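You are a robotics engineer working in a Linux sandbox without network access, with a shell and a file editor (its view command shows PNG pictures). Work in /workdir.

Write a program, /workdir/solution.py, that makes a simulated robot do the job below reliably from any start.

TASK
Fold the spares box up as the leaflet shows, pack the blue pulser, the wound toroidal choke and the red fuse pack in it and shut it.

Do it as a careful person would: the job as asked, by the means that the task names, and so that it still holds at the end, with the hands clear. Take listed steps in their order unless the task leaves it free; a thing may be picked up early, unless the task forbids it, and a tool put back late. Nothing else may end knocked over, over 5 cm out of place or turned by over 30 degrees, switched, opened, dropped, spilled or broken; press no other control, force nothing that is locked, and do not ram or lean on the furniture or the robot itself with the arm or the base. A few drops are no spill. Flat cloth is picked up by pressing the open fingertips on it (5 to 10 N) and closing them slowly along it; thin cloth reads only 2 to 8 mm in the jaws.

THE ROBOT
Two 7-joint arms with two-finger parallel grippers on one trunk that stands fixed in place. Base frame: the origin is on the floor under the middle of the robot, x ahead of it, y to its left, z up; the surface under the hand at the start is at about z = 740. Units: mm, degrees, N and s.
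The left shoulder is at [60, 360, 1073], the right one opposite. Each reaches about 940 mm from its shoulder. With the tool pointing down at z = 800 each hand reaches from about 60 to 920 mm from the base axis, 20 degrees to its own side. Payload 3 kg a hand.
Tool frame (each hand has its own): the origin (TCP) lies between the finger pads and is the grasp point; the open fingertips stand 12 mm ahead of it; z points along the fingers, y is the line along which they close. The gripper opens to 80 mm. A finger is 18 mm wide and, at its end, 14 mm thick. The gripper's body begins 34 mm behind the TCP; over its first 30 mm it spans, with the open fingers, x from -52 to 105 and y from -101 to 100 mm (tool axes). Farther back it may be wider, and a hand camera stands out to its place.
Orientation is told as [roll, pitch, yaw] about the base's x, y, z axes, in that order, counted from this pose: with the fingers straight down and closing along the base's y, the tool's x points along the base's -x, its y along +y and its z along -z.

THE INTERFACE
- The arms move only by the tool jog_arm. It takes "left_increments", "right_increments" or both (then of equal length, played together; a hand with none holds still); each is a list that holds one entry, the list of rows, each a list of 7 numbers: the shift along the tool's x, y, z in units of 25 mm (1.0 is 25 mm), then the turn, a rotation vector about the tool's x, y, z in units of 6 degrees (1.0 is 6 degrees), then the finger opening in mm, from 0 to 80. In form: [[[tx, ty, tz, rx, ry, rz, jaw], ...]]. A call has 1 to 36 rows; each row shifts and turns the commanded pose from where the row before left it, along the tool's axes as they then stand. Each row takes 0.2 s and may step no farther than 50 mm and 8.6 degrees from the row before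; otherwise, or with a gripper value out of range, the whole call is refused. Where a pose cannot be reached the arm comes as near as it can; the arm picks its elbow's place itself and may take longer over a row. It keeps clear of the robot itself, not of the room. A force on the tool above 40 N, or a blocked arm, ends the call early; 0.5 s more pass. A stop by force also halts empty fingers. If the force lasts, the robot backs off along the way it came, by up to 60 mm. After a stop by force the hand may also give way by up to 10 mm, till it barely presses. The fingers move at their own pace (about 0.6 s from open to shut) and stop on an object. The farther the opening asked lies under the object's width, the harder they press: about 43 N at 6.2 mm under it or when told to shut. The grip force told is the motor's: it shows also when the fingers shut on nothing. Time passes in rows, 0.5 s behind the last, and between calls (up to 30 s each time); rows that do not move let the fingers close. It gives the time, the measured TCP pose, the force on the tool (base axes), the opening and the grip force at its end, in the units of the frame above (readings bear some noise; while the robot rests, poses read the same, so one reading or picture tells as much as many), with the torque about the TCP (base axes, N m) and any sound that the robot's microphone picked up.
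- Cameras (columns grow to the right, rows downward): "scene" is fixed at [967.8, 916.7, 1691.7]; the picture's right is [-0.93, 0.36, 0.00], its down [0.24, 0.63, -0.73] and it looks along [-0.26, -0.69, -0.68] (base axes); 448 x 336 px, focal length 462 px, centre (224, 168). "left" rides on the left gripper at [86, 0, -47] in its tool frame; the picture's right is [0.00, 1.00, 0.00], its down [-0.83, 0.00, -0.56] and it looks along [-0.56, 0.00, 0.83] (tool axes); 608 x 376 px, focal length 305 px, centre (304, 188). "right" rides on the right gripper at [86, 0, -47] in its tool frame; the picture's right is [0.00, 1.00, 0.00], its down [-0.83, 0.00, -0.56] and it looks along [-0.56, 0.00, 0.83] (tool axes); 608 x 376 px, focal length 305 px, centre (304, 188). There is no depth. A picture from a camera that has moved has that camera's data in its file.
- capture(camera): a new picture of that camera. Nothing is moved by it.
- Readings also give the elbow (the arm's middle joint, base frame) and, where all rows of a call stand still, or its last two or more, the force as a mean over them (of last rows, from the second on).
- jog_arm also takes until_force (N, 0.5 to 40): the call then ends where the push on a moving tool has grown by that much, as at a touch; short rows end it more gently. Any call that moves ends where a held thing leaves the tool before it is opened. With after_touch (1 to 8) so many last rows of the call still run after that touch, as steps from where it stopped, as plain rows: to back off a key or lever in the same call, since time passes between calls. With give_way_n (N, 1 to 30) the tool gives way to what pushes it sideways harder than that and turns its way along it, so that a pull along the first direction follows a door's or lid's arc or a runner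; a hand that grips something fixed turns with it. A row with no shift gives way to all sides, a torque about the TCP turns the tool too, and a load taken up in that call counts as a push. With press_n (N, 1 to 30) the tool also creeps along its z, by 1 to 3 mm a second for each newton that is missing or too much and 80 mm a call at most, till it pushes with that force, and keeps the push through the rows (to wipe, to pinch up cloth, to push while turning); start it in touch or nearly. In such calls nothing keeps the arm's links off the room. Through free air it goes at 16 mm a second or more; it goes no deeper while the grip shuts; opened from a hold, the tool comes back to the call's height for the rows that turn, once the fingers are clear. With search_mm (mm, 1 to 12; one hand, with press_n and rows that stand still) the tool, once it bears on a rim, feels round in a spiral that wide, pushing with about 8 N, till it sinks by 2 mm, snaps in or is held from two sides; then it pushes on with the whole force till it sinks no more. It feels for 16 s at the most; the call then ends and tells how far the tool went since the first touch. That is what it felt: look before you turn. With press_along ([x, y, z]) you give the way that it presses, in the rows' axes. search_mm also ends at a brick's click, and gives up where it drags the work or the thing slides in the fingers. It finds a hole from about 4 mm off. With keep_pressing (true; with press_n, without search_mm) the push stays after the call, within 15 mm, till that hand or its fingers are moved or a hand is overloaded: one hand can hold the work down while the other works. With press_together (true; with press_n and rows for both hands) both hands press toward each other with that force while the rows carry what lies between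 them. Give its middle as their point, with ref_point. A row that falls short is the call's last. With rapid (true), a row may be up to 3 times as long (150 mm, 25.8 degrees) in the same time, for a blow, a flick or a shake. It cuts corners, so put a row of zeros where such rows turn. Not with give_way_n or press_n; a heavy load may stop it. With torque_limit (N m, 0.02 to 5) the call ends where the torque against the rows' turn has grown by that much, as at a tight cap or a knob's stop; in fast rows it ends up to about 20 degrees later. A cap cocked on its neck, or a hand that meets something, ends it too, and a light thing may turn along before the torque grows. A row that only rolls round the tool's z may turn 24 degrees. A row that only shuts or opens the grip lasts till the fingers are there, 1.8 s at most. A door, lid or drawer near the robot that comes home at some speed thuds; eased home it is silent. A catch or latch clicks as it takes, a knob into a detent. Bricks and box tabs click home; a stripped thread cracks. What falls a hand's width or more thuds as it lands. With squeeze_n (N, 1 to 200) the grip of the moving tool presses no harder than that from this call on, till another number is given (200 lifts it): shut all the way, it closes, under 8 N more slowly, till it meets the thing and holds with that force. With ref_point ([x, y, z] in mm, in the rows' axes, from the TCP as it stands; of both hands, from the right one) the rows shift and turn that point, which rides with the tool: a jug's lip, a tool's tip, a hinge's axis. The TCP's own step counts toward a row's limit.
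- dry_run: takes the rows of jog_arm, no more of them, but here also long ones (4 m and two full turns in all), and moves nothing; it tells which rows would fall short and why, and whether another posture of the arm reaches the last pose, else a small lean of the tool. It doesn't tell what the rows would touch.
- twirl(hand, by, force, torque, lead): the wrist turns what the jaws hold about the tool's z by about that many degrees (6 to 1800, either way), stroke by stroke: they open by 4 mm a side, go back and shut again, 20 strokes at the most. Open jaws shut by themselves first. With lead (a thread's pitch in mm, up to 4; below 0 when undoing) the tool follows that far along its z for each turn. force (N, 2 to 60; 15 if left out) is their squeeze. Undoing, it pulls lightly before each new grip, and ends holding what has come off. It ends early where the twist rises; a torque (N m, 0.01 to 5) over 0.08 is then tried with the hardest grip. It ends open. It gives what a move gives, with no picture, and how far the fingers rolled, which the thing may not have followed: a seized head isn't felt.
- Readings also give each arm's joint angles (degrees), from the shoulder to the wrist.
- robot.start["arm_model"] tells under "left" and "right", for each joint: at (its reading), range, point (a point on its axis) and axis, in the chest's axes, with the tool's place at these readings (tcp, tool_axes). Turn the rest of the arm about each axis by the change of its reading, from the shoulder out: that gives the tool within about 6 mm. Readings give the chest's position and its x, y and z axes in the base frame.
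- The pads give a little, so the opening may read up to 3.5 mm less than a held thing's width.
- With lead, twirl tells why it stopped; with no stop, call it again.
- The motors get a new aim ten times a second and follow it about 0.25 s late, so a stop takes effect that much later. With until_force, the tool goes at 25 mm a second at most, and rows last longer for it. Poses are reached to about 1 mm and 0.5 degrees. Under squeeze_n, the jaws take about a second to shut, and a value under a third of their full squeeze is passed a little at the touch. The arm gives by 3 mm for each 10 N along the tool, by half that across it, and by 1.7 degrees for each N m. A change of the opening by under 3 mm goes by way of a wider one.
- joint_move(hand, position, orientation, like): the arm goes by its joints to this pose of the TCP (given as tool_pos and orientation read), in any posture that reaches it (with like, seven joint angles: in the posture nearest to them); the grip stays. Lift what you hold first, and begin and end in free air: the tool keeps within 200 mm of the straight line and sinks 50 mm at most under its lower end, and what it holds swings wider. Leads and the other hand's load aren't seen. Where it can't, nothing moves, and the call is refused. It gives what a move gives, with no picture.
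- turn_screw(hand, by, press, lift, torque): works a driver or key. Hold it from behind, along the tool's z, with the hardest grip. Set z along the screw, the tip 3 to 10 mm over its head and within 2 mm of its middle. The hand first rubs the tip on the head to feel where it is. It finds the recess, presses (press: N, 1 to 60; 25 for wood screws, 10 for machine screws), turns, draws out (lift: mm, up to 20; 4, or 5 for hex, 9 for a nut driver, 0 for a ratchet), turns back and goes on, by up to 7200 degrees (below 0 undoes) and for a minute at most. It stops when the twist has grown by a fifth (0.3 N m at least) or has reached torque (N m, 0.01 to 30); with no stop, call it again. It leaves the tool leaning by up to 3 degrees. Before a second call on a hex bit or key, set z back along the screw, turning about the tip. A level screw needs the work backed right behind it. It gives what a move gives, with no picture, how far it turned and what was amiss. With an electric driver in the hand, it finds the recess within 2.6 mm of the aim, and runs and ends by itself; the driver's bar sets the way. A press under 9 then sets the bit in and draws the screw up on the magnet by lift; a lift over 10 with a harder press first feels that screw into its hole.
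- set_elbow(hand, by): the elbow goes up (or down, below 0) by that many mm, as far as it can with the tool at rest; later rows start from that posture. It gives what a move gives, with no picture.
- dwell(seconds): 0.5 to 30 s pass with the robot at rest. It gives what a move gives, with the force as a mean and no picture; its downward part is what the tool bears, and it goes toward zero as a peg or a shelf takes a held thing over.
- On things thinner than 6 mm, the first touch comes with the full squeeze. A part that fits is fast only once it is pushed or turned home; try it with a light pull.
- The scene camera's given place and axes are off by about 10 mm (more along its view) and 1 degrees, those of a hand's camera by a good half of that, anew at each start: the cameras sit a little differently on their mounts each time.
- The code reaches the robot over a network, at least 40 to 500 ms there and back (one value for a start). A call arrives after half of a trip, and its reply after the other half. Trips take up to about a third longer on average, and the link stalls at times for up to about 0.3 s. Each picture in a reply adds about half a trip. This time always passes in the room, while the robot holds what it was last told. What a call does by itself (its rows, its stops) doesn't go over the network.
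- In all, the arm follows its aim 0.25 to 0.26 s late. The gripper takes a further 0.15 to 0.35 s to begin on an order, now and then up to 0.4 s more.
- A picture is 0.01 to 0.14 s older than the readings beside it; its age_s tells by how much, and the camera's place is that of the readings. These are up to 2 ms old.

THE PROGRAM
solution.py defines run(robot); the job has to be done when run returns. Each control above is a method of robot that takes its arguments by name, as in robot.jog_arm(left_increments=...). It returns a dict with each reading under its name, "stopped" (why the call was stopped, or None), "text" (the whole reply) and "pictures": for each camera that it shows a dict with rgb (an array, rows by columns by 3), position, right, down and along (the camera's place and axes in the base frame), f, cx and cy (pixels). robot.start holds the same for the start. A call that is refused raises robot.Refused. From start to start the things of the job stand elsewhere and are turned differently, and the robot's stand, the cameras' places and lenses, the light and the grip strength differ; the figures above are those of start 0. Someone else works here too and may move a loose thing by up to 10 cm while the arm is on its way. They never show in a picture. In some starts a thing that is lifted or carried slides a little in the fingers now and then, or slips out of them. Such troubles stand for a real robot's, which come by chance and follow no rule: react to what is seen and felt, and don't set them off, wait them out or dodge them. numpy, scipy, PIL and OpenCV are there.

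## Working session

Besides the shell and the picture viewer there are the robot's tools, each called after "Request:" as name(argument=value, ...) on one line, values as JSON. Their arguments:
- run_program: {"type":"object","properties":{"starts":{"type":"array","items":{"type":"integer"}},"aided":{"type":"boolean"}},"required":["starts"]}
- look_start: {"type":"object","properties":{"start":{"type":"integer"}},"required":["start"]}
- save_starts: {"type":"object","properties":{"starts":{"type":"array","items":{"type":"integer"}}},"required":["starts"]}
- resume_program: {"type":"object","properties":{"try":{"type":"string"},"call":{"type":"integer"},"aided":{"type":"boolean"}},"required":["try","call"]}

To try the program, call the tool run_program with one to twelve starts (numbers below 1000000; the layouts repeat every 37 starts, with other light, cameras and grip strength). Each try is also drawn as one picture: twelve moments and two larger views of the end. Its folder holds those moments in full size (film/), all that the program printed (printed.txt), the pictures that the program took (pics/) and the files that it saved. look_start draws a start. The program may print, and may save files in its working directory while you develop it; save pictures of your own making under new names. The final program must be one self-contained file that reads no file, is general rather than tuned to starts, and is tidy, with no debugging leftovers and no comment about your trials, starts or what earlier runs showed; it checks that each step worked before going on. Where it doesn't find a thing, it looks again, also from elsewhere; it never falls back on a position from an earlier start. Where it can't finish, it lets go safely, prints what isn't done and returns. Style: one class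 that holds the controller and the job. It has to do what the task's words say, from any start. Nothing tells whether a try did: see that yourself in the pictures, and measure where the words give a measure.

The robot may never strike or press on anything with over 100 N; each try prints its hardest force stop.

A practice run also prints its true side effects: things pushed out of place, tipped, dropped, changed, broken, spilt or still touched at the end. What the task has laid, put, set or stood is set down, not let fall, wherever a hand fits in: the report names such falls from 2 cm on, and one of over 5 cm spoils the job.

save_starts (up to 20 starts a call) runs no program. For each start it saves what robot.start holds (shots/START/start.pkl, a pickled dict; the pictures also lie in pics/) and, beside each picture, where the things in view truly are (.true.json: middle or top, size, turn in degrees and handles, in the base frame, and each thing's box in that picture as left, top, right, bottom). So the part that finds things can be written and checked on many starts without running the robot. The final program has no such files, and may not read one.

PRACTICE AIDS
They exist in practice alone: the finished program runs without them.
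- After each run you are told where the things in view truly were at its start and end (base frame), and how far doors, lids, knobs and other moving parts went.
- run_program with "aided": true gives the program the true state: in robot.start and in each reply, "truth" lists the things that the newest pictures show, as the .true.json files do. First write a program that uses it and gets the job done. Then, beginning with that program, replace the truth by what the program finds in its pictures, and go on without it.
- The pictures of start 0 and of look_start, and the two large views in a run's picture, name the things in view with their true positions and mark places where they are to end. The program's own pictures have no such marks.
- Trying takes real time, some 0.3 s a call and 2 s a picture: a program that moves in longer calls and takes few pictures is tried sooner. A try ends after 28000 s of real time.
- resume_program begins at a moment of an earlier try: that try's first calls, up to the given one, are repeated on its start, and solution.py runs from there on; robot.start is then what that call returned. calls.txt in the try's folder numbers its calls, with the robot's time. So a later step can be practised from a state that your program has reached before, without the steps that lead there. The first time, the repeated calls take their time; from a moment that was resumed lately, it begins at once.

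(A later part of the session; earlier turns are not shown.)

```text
truly, at the start (base frame, mm): spares box middle [489.0, -16.0, 741.0], turned -71.0 degrees; blue pulser middle [856.0, -173.0, 750.0], turned 107.0 degrees; spares box inside top [491.0, -16.0, 743.0], turned -71.0 degrees; wound toroidal choke middle [654.0, -154.0, 750.0], turned -127.0 degrees; red fuse pack middle [476.0, -209.0, 750.0], turned 5.0 degrees; spares box left lid wing middle [652.0, 140.0, 741.0], turned to 0.0 degrees (shut 90.0, open 0.0); leaflet middle [644.0, -399.0, 873.0], turned 172.0 degrees; spares box left back ear middle [552.0, 117.0, 741.0], turned to 0.0 degrees (shut 90.0, open 0.0); spares box lid middle [680.0, 49.0, 741.0], turned to 0.0 degrees (shut 90.0, open 0.0); spares box back wall middle [587.0, 17.0, 741.0], turned to -0.0 degrees (shut 90.0, open 0.0); spares box lid flap middle [768.0, 79.0, 741.0], turned to 0.0 degrees (shut 90.0, open 0.0); spares box left side middle [455.0, 83.0, 741.0], turned to 0.0 degrees (shut 90.0, open 0.0); spares box right lid wing middle [714.0, -40.0, 741.0], turned to 0.0 degrees (shut 90.0, open 0.0); spares box right back ear middle [621.0, -83.0, 741.0], turned to 0.0 degrees (shut 90.0, open 0.0); spares box left front ear middle [356.0, 49.0, 741.0], turned to -0.0 degrees (shut 90.0, open 0.0); spares box right side middle [524.0, -116.0, 741.0], turned to 0.0 degrees (shut 90.0, open 0.0)
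truly, at the end (base frame, mm): spares box middle [485.0, -37.0, 741.0], turned -71.0 degrees; blue pulser middle [466.0, -65.0, 753.0], turned 103.0 degrees; spares box inside top [486.0, -37.0, 743.0], turned -71.0 degrees; wound toroidal choke middle [515.0, -60.0, 753.0], turned 103.0 degrees; red fuse pack middle [475.0, 6.0, 753.0], turned -161.0 degrees; spares box lid flap middle [655.0, 22.0, 890.0], turned to 64.7 degrees (shut 90.0, open 0.0); spares box wall top middle [413.0, -62.0, 791.0], turned to 74.0 degrees (shut 90.0, open 0.0); spares box lid middle [636.0, 15.0, 808.0], turned to 63.8 degrees (shut 90.0, open 0.0); spares box left lid wing middle [597.0, 80.0, 819.0], turned to 98.9 degrees (shut 90.0, open 0.0); spares box front wall middle [410.0, -63.0, 766.0], turned to 89.7 degrees (shut 90.0, open 0.0); spares box right lid wing middle [646.0, -60.0, 819.0], turned to 98.3 degrees (shut 90.0, open 0.0); spares box right side middle [511.0, -114.0, 766.0], turned to 91.5 degrees (shut 90.0, open 0.0); spares box left side middle [458.0, 40.0, 766.0], turned to 88.4 degrees (shut 90.0, open 0.0); spares box left back ear middle [541.0, 41.0, 766.0], turned to 84.5 degrees (shut 90.0, open 0.0); spares box right back ear middle [576.0, -63.0, 765.0], turned to 85.2 degrees (shut 90.0, open 0.0); spares box back wall middle [582.0, -3.0, 741.0], turned to 0.0 degrees (shut 90.0, open 0.0)
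truly, parts that move: spares box left lid wing turns from 90 (shut) to 0 (open) degrees: 0 at the start, 0 to 172 on the way, 98.9 at the end; spares box left back ear turns from 90 (shut) to 0 (open) degrees: 0 at the start, -57.8 to 142.8 on the way, 84.5 at the end; spares box lid turns from 90 (shut) to 0 (open) degrees: 0 at the start, -1.6 to 115.9 on the way, 63.8 at the end; spares box back wall turns from 90 (shut) to 0 (open) degrees: -0 at the start, -14.6 to 0.1 on the way, 0 at the end; spares box lid flap turns from 90 (shut) to 0 (open) degrees: 0 at the start, 0 to 90.2 on the way, 64.7 at the end; spares box left side turns from 90 (shut) to 0 (open) degrees: 0 at the start, 0 to 154.6 on the way, 88.4 at the end; spares box right lid wing turns from 90 (shut) to 0 (open) degrees: 0 at the start, 0 to 171.5 on the way, 98.3 at the end; spares box right back ear turns from 90 (shut) to 0 (open) degrees: 0 at the start, -60.9 to 126.8 on the way, 85.2 at the end

start 53: the program ran to its end; ended at 393 s after 160 calls; force stops 4, the hardest at 46 N; side effects: none; picture: runs/095_start53/film.png
truly, at the start (base frame, mm): spares box middle [505.0, -58.0, 741.0], turned -69.0 degrees; blue pulser middle [887.0, -332.0, 750.0], turned -75.0 degrees; spares box inside top [506.0, -57.0, 743.0], turned -69.0 degrees; wound toroidal choke middle [700.0, -174.0, 750.0], turned -164.0 degrees; red fuse pack middle [562.0, -263.0, 750.0], turned 164.0 degrees; leaflet middle [511.0, -423.0, 873.0], turned -176.0 degrees; spares box right front ear middle [445.0, -194.0, 741.0], turned to -0.0 degrees (shut 90.0, open 0.0); spares box left side middle [466.0, 40.0, 741.0], turned to 0.0 degrees (shut 90.0, open 0.0); spares box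 left front ear middle [368.0, 2.0, 741.0], turned to -0.0 degrees (shut 90.0, open 0.0); spares box right side middle [543.0, -156.0, 741.0], turned to -0.0 degrees (shut 90.0, open 0.0); spares box inner wall middle [358.0, -115.0, 741.0], turned to 0.0 degrees (shut 90.0, open 0.0); spares box front wall middle [408.0, -96.0, 741.0], turned to -0.0 degrees (shut 90.0, open 0.0); spares box left back ear middle [562.0, 78.0, 741.0], turned to 0.0 degrees (shut 90.0, open 0.0); spares box wall top middle [383.0, -106.0, 741.0], turned to -0.0 degrees (shut 90.0, open 0.0); spares box back wall middle [601.0, -20.0, 741.0], turned to -0.0 degrees (shut 90.0, open 0.0); spares box left lid wing middle [660.0, 105.0, 741.0], turned to 0.0 degrees (shut 90.0, open 0.0)
truly, at the end (base frame, mm): spares box middle [520.0, -59.0, 741.0], turned -69.0 degrees; blue pulser middle [887.0, -332.0, 750.0], turned -75.0 degrees; spares box inside top [521.0, -58.0, 743.0], turned -69.0 degrees; wound toroidal choke middle [700.0, -174.0, 750.0], turned -164.0 degrees; red fuse pack middle [562.0, -263.0, 750.0], turned 164.0 degrees; spares box wall top middle [449.0, -87.0, 790.0], turned to 79.2 degrees (shut 90.0, open 0.0); spares box front wall middle [446.0, -88.0, 766.0], turned to 89.5 degrees (shut 90.0, open 0.0); spares box inner wall middle [453.0, -85.0, 767.0], turned to 99.8 degrees (shut 90.0, open 0.0); spares box right front ear middle [468.0, -135.0, 765.0], turned to 89.6 degrees (shut 90.0, open 0.0); spares box left back ear middle [574.0, 21.0, 765.0], turned to 83.0 degrees (shut 90.0, open 0.0); spares box left front ear middle [430.0, -38.0, 765.0], turned to 89.6 degrees (shut 90.0, open 0.0); spares box back wall middle [616.0, -21.0, 741.0], turned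 to -0.0 degrees (shut 90.0, open 0.0); spares box left lid wing middle [675.0, 105.0, 742.0], turned to 0.1 degrees (shut 90.0, open 0.0); spares box right side middle [549.0, -134.0, 766.0], turned to 91.5 degrees (shut 90.0, open 0.0); spares box left side middle [490.0, 17.0, 766.0], turned to 91.4 degrees (shut 90.0, open 0.0); spares box right back ear middle [620.0, -79.0, 765.0], turned to 69.0 degrees (shut 90.0, open 0.0)
truly, parts that move: spares box right front ear turns from 90 (shut) to 0 (open) degrees: -0 at the start, -65.9 to 91.2 on the way, 89.6 at the end; spares box left side turns from 90 (shut) to 0 (open) degrees: 0 at the start, 0 to 155.2 on the way, 91.4 at the end; spares box left front ear turns from 90 (shut) to 0 (open) degrees: -0 at the start, -59.7 to 90.9 on the way, 89.6 at the end; spares box right side turns from 90 (shut) to 0 (open) degrees: -0 at the start, -0 to 157.7 on the way, 91.5 at the end; spares box inner wall turns from 90 (shut) to 0 (open) degrees: 0 at the start, 0 to 142.7 on the way, 99.8 at the end; spares box front wall turns from 90 (shut) to 0 (open) degrees: -0 at the start, -0.2 to 90.7 on the way, 89.5 at the end; spares box left back ear turns from 90 (shut) to 0 (open) degrees: 0 at the start, -59.6 to 97.2 on the way, 83 at the end; spares box wall top turns from 90 (shut) to 0 (open) degrees: -0 at the start, -0 to 81.1 on the way, 79.2 at the end

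start 55: the program ran to its end; ended at 662 s after 271 calls; force stops 0; side effects: none; picture: runs/095_start55/film.png
truly, at the start (base frame, mm): spares box middle [608.0, 199.0, 741.0], turned -48.0 degrees; blue pulser middle [750.0, 54.0, 750.0], turned -2.0 degrees; spares box inside top [610.0, 201.0, 743.0], turned -48.0 degrees; wound toroidal choke middle [654.0, -23.0, 750.0], turned 31.0 degrees; red fuse pack middle [758.0, -168.0, 750.0], turned -35.0 degrees; spares box left side middle [538.0, 278.0, 741.0], turned to 0.0 degrees (shut 90.0, open 0.0); spares box left front ear middle [460.0, 209.0, 741.0], turned to -0.0 degrees (shut 90.0, open 0.0); spares box left back ear middle [615.0, 347.0, 741.0], turned to 0.0 degrees (shut 90.0, open 0.0); spares box front wall middle [531.0, 131.0, 741.0], turned to -0.0 degrees (shut 90.0, open 0.0); spares box wall top middle [511.0, 113.0, 741.0], turned to -0.0 degrees (shut 90.0, open 0.0); spares box back wall middle [685.0, 268.0, 741.0], turned to -0.0 degrees (shut 90.0, open 0.0); spares box inner wall middle [490.0, 95.0, 741.0], turned to 0.0 degrees (shut 90.0, open 0.0); spares box left lid wing middle [698.0, 406.0, 741.0], turned to 0.0 degrees (shut 90.0, open 0.0); spares box right front ear middle [600.0, 51.0, 741.0], turned to -0.0 degrees (shut 90.0, open 0.0); spares box right side middle [678.0, 120.0, 741.0], turned to 0.0 degrees (shut 90.0, open 0.0); spares box lid middle [759.0, 333.0, 741.0], turned to 0.0 degrees (shut 90.0, open 0.0)
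truly, at the end (base frame, mm): spares box lid middle [502.0, 86.0, 791.0], turned to 91.4 degrees (shut 90.0, open 0.0); spares box wall top middle [442.0, 28.0, 790.0], turned to 80.4 degrees (shut 90.0, open 0.0); spares box left lid wing middle [448.0, 137.0, 773.0], turned to 98.6 degrees (shut 90.0, open 0.0); spares box lid flap middle [448.0, 34.0, 773.0], turned to 88.0 degrees (shut 90.0, open 0.0); spares box front wall middle [440.0, 26.0, 766.0], turned to 89.5 degrees (shut 90.0, open 0.0); spares box inner wall middle [445.0, 31.0, 767.0], turned to 98.6 degrees (shut 90.0, open 0.0); spares box left side middle [440.0, 140.0, 766.0], turned to 89.2 degrees (shut 90.0, open 0.0); spares box back wall middle [555.0, 136.0, 766.0], turned to 87.3 degrees (shut 90.0, open 0.0); spares box right side middle [553.0, 22.0, 766.0], turned to 89.8 degrees (shut 90.0, open 0.0)
truly, parts that move: spares box left side turns from 90 (shut) to 0 (open) degrees: 0 at the start, 0 to 150.3 on the way, 89.2 at the end; spares box left front ear turns from 90 (shut) to 0 (open) degrees: -0 at the start, -41.6 to 90.4 on the way, 89.6 at the end; spares box left back ear turns from 90 (shut) to 0 (open) degrees: 0 at the start, -41.6 to 92.9 on the way, 89.4 at the end; spares box front wall turns from 90 (shut) to 0 (open) degrees: -0 at the start, -0.1 to 90.7 on the way, 89.5 at the end; spares box wall top turns from 90 (shut) to 0 (open) degrees: -0 at the start, -0 to 86.7 on the way, 80.4 at the end; spares box back wall turns from 90 (shut) to 0 (open) degrees: -0 at the start, -1.1 to 90.5 on the way, 87.3 at the end; spares box inner wall turns from 90 (shut) to 0 (open) degrees: 0 at the start, 0 to 132.1 on the way, 98.6 at the end; spares box left lid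 wing turns from 90 (shut) to 0 (open) degrees: 0 at the start, -0.1 to 172 on the way, 98.6 at the end

start 58: the program ran to its end; ended at 678 s after 256 calls; force stops 0; side effects: none; picture: runs/095_start58/film.png
truly, at the start (base frame, mm): spares box middle [513.0, 12.0, 741.0], turned -72.0 degrees; blue pulser middle [695.0, -188.0, 750.0], turned -53.0 degrees; spares box inside top [515.0, 13.0, 743.0], turned -72.0 degrees; wound toroidal choke middle [572.0, -169.0, 750.0], turned -125.0 degrees; red fuse pack middle [488.0, -209.0, 750.0], turned 124.0 degrees; spares box left back ear middle [578.0, 145.0, 741.0], turned to 0.0 degrees (shut 90.0, open 0.0); spares box back wall middle [611.0, 45.0, 741.0], turned to -0.0 degrees (shut 90.0, open 0.0); spares box left side middle [480.0, 113.0, 741.0], turned to 0.0 degrees (shut 90.0, open 0.0); leaflet middle [537.0, -390.0, 873.0], turned -171.0 degrees; spares box left lid wing middle [678.0, 167.0, 741.0], turned to 0.0 degrees (shut 90.0, open 0.0); spares box lid middle [704.0, 75.0, 741.0], turned to -0.0 degrees (shut 90.0, open 0.0); spares box right back ear middle [644.0, -56.0, 741.0], turned to 0.0 degrees (shut 90.0, open 0.0); spares box left front ear middle [381.0, 80.0, 741.0], turned to -0.0 degrees (shut 90.0, open 0.0); spares box right side middle [546.0, -88.0, 741.0], turned to -0.0 degrees (shut 90.0, open 0.0); spares box front wall middle [415.0, -20.0, 741.0], turned to -0.0 degrees (shut 90.0, open 0.0); spares box right front ear middle [446.0, -121.0, 741.0], turned to -0.0 degrees (shut 90.0, open 0.0)
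truly, at the end (base frame, mm): spares box lid middle [487.0, -2.0, 790.0], turned to 91.6 degrees (shut 90.0, open 0.0); spares box wall top middle [410.0, -32.0, 790.0], turned to 83.2 degrees (shut 90.0, open 0.0); spares box left lid wing middle [457.0, 66.0, 772.0], turned to 98.8 degrees (shut 90.0, open 0.0); spares box lid flap middle [418.0, -30.0, 772.0], turned to 88.0 degrees (shut 90.0, open 0.0); spares box inner wall middle [414.0, -31.0, 767.0], turned to 95.9 degrees (shut 90.0, open 0.0); spares box left side middle [451.0, 72.0, 766.0], turned to 89.1 degrees (shut 90.0, open 0.0); spares box front wall middle [407.0, -34.0, 766.0], turned to 89.4 degrees (shut 90.0, open 0.0); spares box right lid wing middle [511.0, -72.0, 772.0], turned to 98.8 degrees (shut 90.0, open 0.0); spares box back wall middle [555.0, 25.0, 766.0], turned to 87.7 degrees (shut 90.0, open 0.0); spares box right side middle [511.0, -81.0, 766.0], turned to 89.6 degrees (shut 90.0, open 0.0); leaflet middle [537.0, -390.0, 873.0], turned -171.0 degrees
truly, parts that move: spares box left back ear turns from 90 (shut) to 0 (open) degrees: 0 at the start, -49 to 90.2 on the way, 89.4 at the end; spares box back wall turns from 90 (shut) to 0 (open) degrees: -0 at the start, -0.8 to 90.5 on the way, 87.7 at the end; spares box left side turns from 90 (shut) to 0 (open) degrees: 0 at the start, 0 to 152.2 on the way, 89.1 at the end; spares box left lid wing turns from 90 (shut) to 0 (open) degrees: 0 at the start, -0.1 to 172 on the way, 98.8 at the end; spares box lid turns from 90 (shut) to 0 (open) degrees: -0 at the start, -0.6 to 91.6 on the way, 91.6 at the end; spares box right back ear turns from 90 (shut) to 0 (open) degrees: 0 at the start, -55 to 90.6 on the way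, 90 at the end; spares box left front ear turns from 90 (shut) to 0 (open) degrees: -0 at the start, -49.1 to 91.2 on the way, 89.6 at the end; spares box right side turns from 90 (shut) to 0 (open) degrees: -0 at the start, -0 to 153.9 on the way, 89.6 at the end

start 60: the program ran to its end; ended at 658 s after 289 calls; force stops 1, the hardest at 40 N; side effects: none; picture: runs/095_start60/film.png
truly, at the start (base frame, mm): spares box middle [525.0, 0.0, 741.0], turned -70.0 degrees; blue pulser middle [599.0, -208.0, 750.0], turned 85.0 degrees; spares box inside top [526.0, 1.0, 743.0], turned -70.0 degrees; wound toroidal choke middle [836.0, -74.0, 750.0], turned 24.0 degrees; red fuse pack middle [513.0, -249.0, 750.0], turned 12.0 degrees; leaflet middle [670.0, -408.0, 873.0], turned 178.0 degrees; spares box left back ear middle [586.0, 134.0, 741.0], turned to 0.0 degrees (shut 90.0, open 0.0); spares box left lid wing middle [685.0, 159.0, 741.0], turned to 0.0 degrees (shut 90.0, open 0.0); spares box back wall middle [622.0, 35.0, 741.0], turned to -0.0 degrees (shut 90.0, open 0.0); spares box lid middle [714.0, 68.0, 741.0], turned to -0.0 degrees (shut 90.0, open 0.0); spares box left side middle [489.0, 99.0, 741.0], turned to 0.0 degrees (shut 90.0, open 0.0); spares box lid flap middle [802.0, 100.0, 741.0], turned to 0.0 degrees (shut 90.0, open 0.0); spares box right lid wing middle [749.0, -21.0, 741.0], turned to 0.0 degrees (shut 90.0, open 0.0); spares box right back ear middle [657.0, -65.0, 741.0], turned to 0.0 degrees (shut 90.0, open 0.0); spares box right side middle [560.0, -99.0, 741.0], turned to -0.0 degrees (shut 90.0, open 0.0); spares box left front ear middle [390.0, 64.0, 741.0], turned to -0.0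 degrees (shut 90.0, open 0.0)
truly, at the end (base frame, mm): spares box middle [482.0, -30.0, 741.0], turned -69.0 degrees; blue pulser middle [468.0, -57.0, 753.0], turned 21.0 degrees; spares box inside top [484.0, -29.0, 743.0], turned -69.0 degrees; wound toroidal choke middle [531.0, -41.0, 753.0], turned 21.0 degrees; red fuse pack middle [480.0, 5.0, 753.0], turned -159.0 degrees; spares box lid flap middle [717.0, 58.0, 851.0], turned to 68.3 degrees (shut 90.0, open 0.0); spares box wall top middle [411.0, -57.0, 790.0], turned to 84.7 degrees (shut 90.0, open 0.0); spares box left lid wing middle [626.0, 104.0, 815.0], turned to 98.7 degrees (shut 90.0, open 0.0); spares box lid middle [657.0, 36.0, 798.0], turned to -0.2 degrees (shut 90.0, open 0.0); spares box right front ear middle [429.0, -106.0, 766.0], turned to 89.6 degrees (shut 90.0, open 0.0); spares box front wall middle [408.0, -58.0, 766.0], turned to 89.4 degrees (shut 90.0, open 0.0); spares box inner wall middle [414.0, -55.0, 766.0], turned to 94.5 degrees (shut 90.0, open 0.0); spares box right lid wing middle [678.0, -35.0, 815.0], turned to 98.3 degrees (shut 90.0, open 0.0); spares box left front ear middle [392.0, -7.0, 766.0], turned to 89.6 degrees (shut 90.0, open 0.0); spares box right side middle [511.0, -106.0, 766.0], turned to 89.6 degrees (shut 90.0, open 0.0); spares box left side middle [453.0, 47.0, 766.0], turned to 89.2 degrees (shut 90.0, open 0.0)
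truly, parts that move: spares box left back ear turns from 90 (shut) to 0 (open) degrees: 0 at the start, -48.1 to 93.7 on the way, 85 at the end; spares box left lid wing turns from 90 (shut) to 0 (open) degrees: 0 at the start, 0 to 172 on the way, 98.7 at the end; spares box back wall turns from 90 (shut) to 0 (open) degrees: -0 at the start, -1.1 to 27.6 on the way, 27.6 at the end; spares box lid turns from 90 (shut) to 0 (open) degrees: -0 at the start, -2 to 7.5 on the way, -0.2 at the end; spares box left side turns from 90 (shut) to 0 (open) degrees: 0 at the start, 0 to 151.9 on the way, 89.2 at the end; spares box lid flap turns from 90 (shut) to 0 (open) degrees: 0 at the start, 0 to 89.1 on the way, 68.3 at the end; spares box right lid wing turns from 90 (shut) to 0 (open) degrees: 0 at the start, 0 to 171.6 on the way, 98.3 at the end; spares box right back ear turns from 90 (shut) to 0 (open) degrees: 0 at the start, -58.8 to 91 on the way, 85.3 at the end

start 63: the program ran to its end; ended at 653 s after 254 calls; force stops 0; side effects: none; picture: runs/095_start63/film.png
truly, at the start (base frame, mm): spares box middle [500.0, 28.0, 741.0], turned -80.0 degrees; blue pulser middle [779.0, -253.0, 750.0], turned 70.0 degrees; spares box inside top [501.0, 29.0, 743.0], turned -80.0 degrees; wound toroidal choke middle [560.0, -167.0, 750.0], turned 163.0 degrees; red fuse pack middle [380.0, -193.0, 750.0], turned -108.0 degrees; leaflet middle [480.0, -372.0, 873.0], turned -172.0 degrees; spares box left lid wing middle [684.0, 158.0, 741.0], turned to 0.0 degrees (shut 90.0, open 0.0); spares box left back ear middle [582.0, 150.0, 741.0], turned to 0.0 degrees (shut 90.0, open 0.0); spares box lid middle [698.0, 63.0, 741.0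], turned to 0.0 degrees (shut 90.0, open 0.0); spares box back wall middle [601.0, 46.0, 741.0], turned to -0.0 degrees (shut 90.0, open 0.0); spares box left side middle [481.0, 133.0, 741.0], turned to 0.0 degrees (shut 90.0, open 0.0); spares box lid flap middle [790.0, 80.0, 741.0], turned to 0.0 degrees (shut 90.0, open 0.0); spares box right front ear middle [414.0, -94.0, 741.0], turned to -0.0 degrees (shut 90.0, open 0.0); spares box right lid wing middle [717.0, -30.0, 741.0], turned to 0.0 degrees (shut 90.0, open 0.0); spares box right back ear middle [619.0, -58.0, 741.0], turned to 0.0 degrees (shut 90.0, open 0.0); spares box right side middle [518.0, -76.0, 741.0], turned to 0.0 degrees (shut 90.0, open 0.0)
truly, at the end (base frame, mm): spares box lid middle [464.0, 18.0, 791.0], turned to 91.7 degrees (shut 90.0, open 0.0); spares box wall top middle [383.0, 0.0, 790.0], turned to 82.9 degrees (shut 90.0, open 0.0); spares box lid flap middle [391.0, 2.0, 772.0], turned to 87.7 degrees (shut 90.0, open 0.0); spares box left lid wing middle [445.0, 90.0, 773.0], turned to 98.8 degrees (shut 90.0, open 0.0); spares box inner wall middle [387.0, 1.0, 767.0], turned to 96.2 degrees (shut 90.0, open 0.0); spares box front wall middle [380.0, 0.0, 766.0], turned to 89.4 degrees (shut 90.0, open 0.0); spares box left side middle [439.0, 97.0, 766.0], turned to 89.2 degrees (shut 90.0, open 0.0); spares box right lid wing middle [477.0, -55.0, 773.0], turned to 98.7 degrees (shut 90.0, open 0.0); spares box back wall middle [536.0, 34.0, 766.0], turned to 87.3 degrees (shut 90.0, open 0.0); spares box right side middle [475.0, -63.0, 766.0], turned to 89.9 degrees (shut 90.0, open 0.0); leaflet middle [480.0, -372.0, 873.0], turned -172.0 degrees
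truly, parts that move: spares box left lid wing turns from 90 (shut) to 0 (open) degrees: 0 at the start, -0.1 to 172 on the way, 98.8 at the end; spares box left back ear turns from 90 (shut) to 0 (open) degrees: 0 at the start, -54.3 to 91 on the way, 89.4 at the end; spares box lid turns from 90 (shut) to 0 (open) degrees: 0 at the start, -0.6 to 91.9 on the way, 91.7 at the end; spares box back wall turns from 90 (shut) to 0 (open) degrees: -0 at the start, -1 to 90.5 on the way, 87.3 at the end; spares box left side turns from 90 (shut) to 0 (open) degrees: 0 at the start, 0 to 153.6 on the way, 89.2 at the end; spares box lid flap turns from 90 (shut) to 0 (open) degrees: 0 at the start, 0 to 125.7 on the way, 87.7 at the end; spares box right front ear turns from 90 (shut) to 0 (open) degrees: -0 at the start, -59.8 to 91.9 on the way, 89.6 at the end; spares box right lid wing turns from 90 (shut) to 0 (open) degrees: 0 at the start, 0 to 172 on the way, 98.7 at the end

start 65: the program ran to its end; ended at 585 s after 259 calls; force stops 0; side effects: none; picture: runs/095_start65/film.png
truly, at the start (base frame, mm): spares box middle [538.0, 7.0, 741.0], turned -75.0 degrees; blue pulser middle [852.0, -108.0, 750.0], turned -98.0 degrees; spares box inside top [539.0, 7.0, 743.0], turned -75.0 degrees; wound toroidal choke middle [317.0, -93.0, 750.0], turned 67.0 degrees; red fuse pack middle [321.0, -167.0, 750.0], turned 87.0 degrees; leaflet middle [582.0, -371.0, 873.0], turned 177.0 degrees; spares box left lid wing middle [711.0, 151.0, 741.0], turned to 0.0 degrees (shut 90.0, open 0.0); spares box left back ear middle [610.0, 135.0, 741.0], turned to 0.0 degrees (shut 90.0, open 0.0); spares box lid middle [732.0, 58.0, 741.0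], turned to 0.0 degrees (shut 90.0, open 0.0); spares box back wall middle [637.0, 33.0, 741.0], turned to -0.0 degrees (shut 90.0, open 0.0); spares box left side middle [511.0, 109.0, 741.0], turned to 0.0 degrees (shut 90.0, open 0.0); spares box lid flap middle [823.0, 82.0, 741.0], turned to 0.0 degrees (shut 90.0, open 0.0); spares box right lid wing middle [760.0, -33.0, 741.0], turned to 0.0 degrees (shut 90.0, open 0.0); spares box right back ear middle [664.0, -69.0, 741.0], turned to 0.0 degrees (shut 90.0, open 0.0); spares box right side middle [565.0, -95.0, 741.0], turned to 0.0 degrees (shut 90.0, open 0.0); small toroid middle [922.0, 45.0, 757.0], turned 180.0 degrees
truly, at the end (base frame, mm): spares box middle [477.0, -18.0, 741.0], turned -76.0 degrees; blue pulser middle [457.0, -43.0, 753.0], turned 104.0 degrees; spares box inside top [479.0, -18.0, 743.0], turned -76.0 degrees; wound toroidal choke middle [522.0, -35.0, 753.0], turned 13.0 degrees; red fuse pack middle [480.0, 18.0, 753.0], turned -75.0 degrees; spares box lid flap middle [725.0, 45.0, 845.0], turned to 66.3 degrees (shut 90.0, open 0.0); spares box wall top middle [404.0, -37.0, 790.0], turned to 86.5 degrees (shut 90.0, open 0.0); spares box left lid wing middle [637.0, 99.0, 812.0], turned to 98.6 degrees (shut 90.0, open 0.0); spares box lid middle [661.0, 28.0, 794.0], turned to -0.8 degrees (shut 90.0, open 0.0); spares box front wall middle [400.0, -38.0, 766.0], turned to 89.4 degrees (shut 90.0, open 0.0); spares box right front ear middle [417.0, -88.0, 766.0], turned to 89.6 degrees (shut 90.0, open 0.0); spares box inner wall middle [407.0, -36.0, 766.0], turned to 92.6 degrees (shut 90.0, open 0.0); spares box right lid wing middle [674.0, -45.0, 812.0], turned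 to 98.0 degrees (shut 90.0, open 0.0); spares box left front ear middle [391.0, 14.0, 766.0], turned to 89.6 degrees (shut 90.0, open 0.0); spares box right side middle [497.0, -97.0, 766.0], turned to 89.8 degrees (shut 90.0, open 0.0); spares box left side middle [457.0, 61.0, 766.0], turned to 89.2 degrees (shut 90.0, open 0.0)
truly, parts that move: spares box left lid wing turns from 90 (shut) to 0 (open) degrees: 0 at the start, 0 to 172 on the way, 98.6 at the end; spares box left back ear turns from 90 (shut) to 0 (open) degrees: 0 at the start, -49.1 to 93.8 on the way, 85.8 at the end; spares box lid turns from 90 (shut) to 0 (open) degrees: 0 at the start, -0.8 to 7.2 on the way, -0.8 at the end; spares box back wall turns from 90 (shut) to 0 (open) degrees: -0 at the start, -1.4 to 26.2 on the way, 26 at the end; spares box left side turns from 90 (shut) to 0 (open) degrees: 0 at the start, 0 to 152.2 on the way, 89.2 at the end; spares box lid flap turns from 90 (shut) to 0 (open) degrees: 0 at the start, 0 to 89.2 on the way, 66.3 at the end; spares box right lid wing turns from 90 (shut) to 0 (open) degrees: 0 at the start, 0 to 171 on the way, 98 at the end; spares box right back ear turns from 90 (shut) to 0 (open) degrees: 0 at the start, -53.9 to 91.9 on the way, 85.3 at the end

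start 67: the program ran to its end; ended at 695 s after 288 calls; force stops 0; side effects: none; picture: runs/095_start67/film.png
truly, at the start (base frame, mm): spares box middle [506.0, 39.0, 741.0], turned -77.0 degrees; blue pulser middle [861.0, 107.0, 750.0], turned 12.0 degrees; spares box inside top [508.0, 40.0, 743.0], turned -77.0 degrees; wound toroidal choke middle [670.0, -108.0, 750.0], turned 26.0 degrees; red fuse pack middle [565.0, -218.0, 750.0], turned 1.0 degrees; spares box left back ear middle [583.0, 165.0, 741.0], turned to 0.0 degrees (shut 90.0, open 0.0); spares box left lid wing middle [684.0, 178.0, 741.0], turned to 0.0 degrees (shut 90.0, open 0.0); spares box left side middle [482.0, 142.0, 741.0], turned to -0.0 degrees (shut 90.0, open 0.0); spares box back wall middle [607.0, 62.0, 741.0], turned to -0.0 degrees (shut 90.0, open 0.0); spares box lid middle [702.0, 84.0, 741.0], turned to 0.0 degrees (shut 90.0, open 0.0); spares box left front ear middle [380.0, 119.0, 741.0], turned to -0.0 degrees (shut 90.0, open 0.0); spares box lid flap middle [793.0, 105.0, 741.0], turned to 0.0 degrees (shut 90.0, open 0.0); spares box right side middle [529.0, -64.0, 741.0], turned to 0.0 degrees (shut 90.0, open 0.0); spares box right back ear middle [630.0, -41.0, 741.0], turned to 0.0 degrees (shut 90.0, open 0.0); spares box front wall middle [405.0, 16.0, 741.0], turned to -0.0 degrees (shut 90.0, open 0.0); spares box right lid wing middle [726.0, -8.0, 741.0], turned to 0.0 degrees (shut 90.0, open 0.0)
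truly, at the end (base frame, mm): spares box lid middle [472.0, 20.0, 789.0], turned to 93.0 degrees (shut 90.0, open 0.0); spares box wall top middle [392.0, -2.0, 790.0], turned to 85.4 degrees (shut 90.0, open 0.0); spares box left lid wing middle [450.0, 91.0, 771.0], turned to 98.6 degrees (shut 90.0, open 0.0); spares box lid flap middle [400.0, 0.0, 769.0], turned to 86.7 degrees (shut 90.0, open 0.0); spares box inner wall middle [395.0, -1.0, 766.0], turned to 93.7 degrees (shut 90.0, open 0.0); spares box left side middle [444.0, 97.0, 766.0], turned to 89.5 degrees (shut 90.0, open 0.0); spares box front wall middle [389.0, -3.0, 766.0], turned to 89.4 degrees (shut 90.0, open 0.0); spares box right lid wing middle [488.0, -53.0, 771.0], turned to 98.7 degrees (shut 90.0, open 0.0); spares box back wall middle [543.0, 39.0, 766.0], turned to 87.4 degrees (shut 90.0, open 0.0); spares box right side middle [486.0, -61.0, 766.0], turned to 90.2 degrees (shut 90.0, open 0.0)
truly, parts that move: spares box left back ear turns from 90 (shut) to 0 (open) degrees: 0 at the start, -54.7 to 92.3 on the way, 89.4 at the end; spares box left lid wing turns from 90 (shut) to 0 (open) degrees: 0 at the start, -0.1 to 172 on the way, 98.6 at the end; spares box left side turns from 90 (shut) to 0 (open) degrees: -0 at the start, -0 to 153.7 on the way, 89.5 at the end; spares box back wall turns from 90 (shut) to 0 (open) degrees: -0 at the start, -1.5 to 90.5 on the way, 87.4 at the end; spares box lid turns from 90 (shut) to 0 (open) degrees: 0 at the start, -1 to 93 on the way, 93 at the end; spares box left front ear turns from 90 (shut) to 0 (open) degrees: -0 at the start, -54.7 to 90.2 on the way, 89.6 at the end; spares box lid flap turns from 90 (shut) to 0 (open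) degrees: 0 at the start, 0 to 90.3 on the way, 86.7 at the end; spares box right side turns from 90 (shut) to 0 (open) degrees: 0 at the start, 0 to 155.3 on the way, 90.2 at the end

start 70: the program ran to its end; ended at 391 s after 135 calls; force stops 0; side effects: none; picture: runs/095_start70/film.png
truly, at the start (base frame, mm): spares box middle [404.0, 2.0, 741.0], turned -67.0 degrees; blue pulser middle [835.0, -155.0, 750.0], turned 126.0 degrees; spares box inside top [405.0, 3.0, 743.0], turned -67.0 degrees; wound toroidal choke middle [612.0, -149.0, 750.0], turned -85.0 degrees; red fuse pack middle [521.0, -192.0, 750.0], turned -15.0 degrees; leaflet middle [648.0, -357.0, 873.0], turned -178.0 degrees; spares box back wall middle [499.0, 42.0, 741.0], turned to -0.0 degrees (shut 90.0, open 0.0); spares box left back ear middle [457.0, 139.0, 741.0], turned to 0.0 degrees (shut 90.0, open 0.0); spares box lid middle [589.0, 81.0, 741.0], turned to -0.0 degrees (shut 90.0, open 0.0); spares box left side middle [362.0, 99.0, 741.0], turned to 0.0 degrees (shut 90.0, open 0.0); spares box left lid wing middle [554.0, 170.0, 741.0], turned to 0.0 degrees (shut 90.0, open 0.0); spares box right back ear middle [540.0, -55.0, 741.0], turned to 0.0 degrees (shut 90.0, open 0.0); spares box right lid wing middle [629.0, -6.0, 741.0], turned to 0.0 degrees (shut 90.0, open 0.0); spares box right side middle [445.0, -95.0, 741.0], turned to -0.0 degrees (shut 90.0, open 0.0); spares box lid flap middle [675.0, 118.0, 741.0], turned to 0.0 degrees (shut 90.0, open 0.0); spares box front wall middle [309.0, -39.0, 741.0], turned to -0.0 degrees (shut 90.0, open 0.0)
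truly, at the end (base frame, mm): spares box middle [348.0, -28.0, 742.0], turned -66.0 degrees; blue pulser middle [835.0, -155.0, 750.0], turned 126.0 degrees; spares box inside top [349.0, -27.0, 743.0], turned -66.0 degrees; wound toroidal choke middle [612.0, -149.0, 750.0], turned -85.0 degrees; red fuse pack middle [521.0, -192.0, 750.0], turned -15.0 degrees; spares box wall top middle [278.0, -59.0, 790.0], turned to 85.3 degrees (shut 90.0, open 0.0); spares box inner wall middle [282.0, -57.0, 766.0], turned to 93.8 degrees (shut 90.0, open 0.0); spares box front wall middle [275.0, -60.0, 766.0], turned to 89.4 degrees (shut 90.0, open 0.0); spares box right front ear middle [300.0, -106.0, 765.0], turned to 89.6 degrees (shut 90.0, open 0.0); spares box right side middle [381.0, -102.0, 766.0], turned to 90.1 degrees (shut 90.0, open 0.0); spares box left side middle [315.0, 46.0, 766.0], turned to 91.1 degrees (shut 90.0, open 0.0); spares box lid flap middle [617.0, 93.0, 742.0], turned to 0.5 degrees (shut 90.0, open 0.0); spares box left lid wing middle [495.0, 143.0, 742.0], turned to 0.1 degrees (shut 90.0, open 0.0); spares box right back ear middle [447.0, -44.0, 766.0], turned to 72.3 degrees (shut 90.0, open 0.0); spares box lid middle [532.0, 55.0, 741.0], turned to 0.2 degrees (shut 90.0, open 0.0); spares box left back ear middle [398.0, 54.0, 765.0], turned to 82.4 degrees (shut 90.0, open 0.0)
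truly, parts that move: spares box back wall turns from 90 (shut) to 0 (open) degrees: -0 at the start, -2.2 to 0.3 on the way, 0 at the end; spares box left back ear turns from 90 (shut) to 0 (open) degrees: 0 at the start, -58.8 to 90.7 on the way, 82.4 at the end; spares box lid turns from 90 (shut) to 0 (open) degrees: -0 at the start, -1.4 to 0.9 on the way, 0.2 at the end; spares box left side turns from 90 (shut) to 0 (open) degrees: 0 at the start, 0 to 154.9 on the way, 91.1 at the end; spares box left lid wing turns from 90 (shut) to 0 (open) degrees: 0 at the start, 0 to 0.1 on the way, 0.1 at the end; spares box right back ear turns from 90 (shut) to 0 (open) degrees: 0 at the start, -56.2 to 91 on the way, 72.3 at the end; spares box right lid wing turns from 90 (shut) to 0 (open) degrees: 0 at the start, 0 to 0 on the way, 0 at the end; spares box right side turns from 90 (shut) to 0 (open) degrees: -0 at the start, -0 to 154.2 on the way, 90.1 at the end
```

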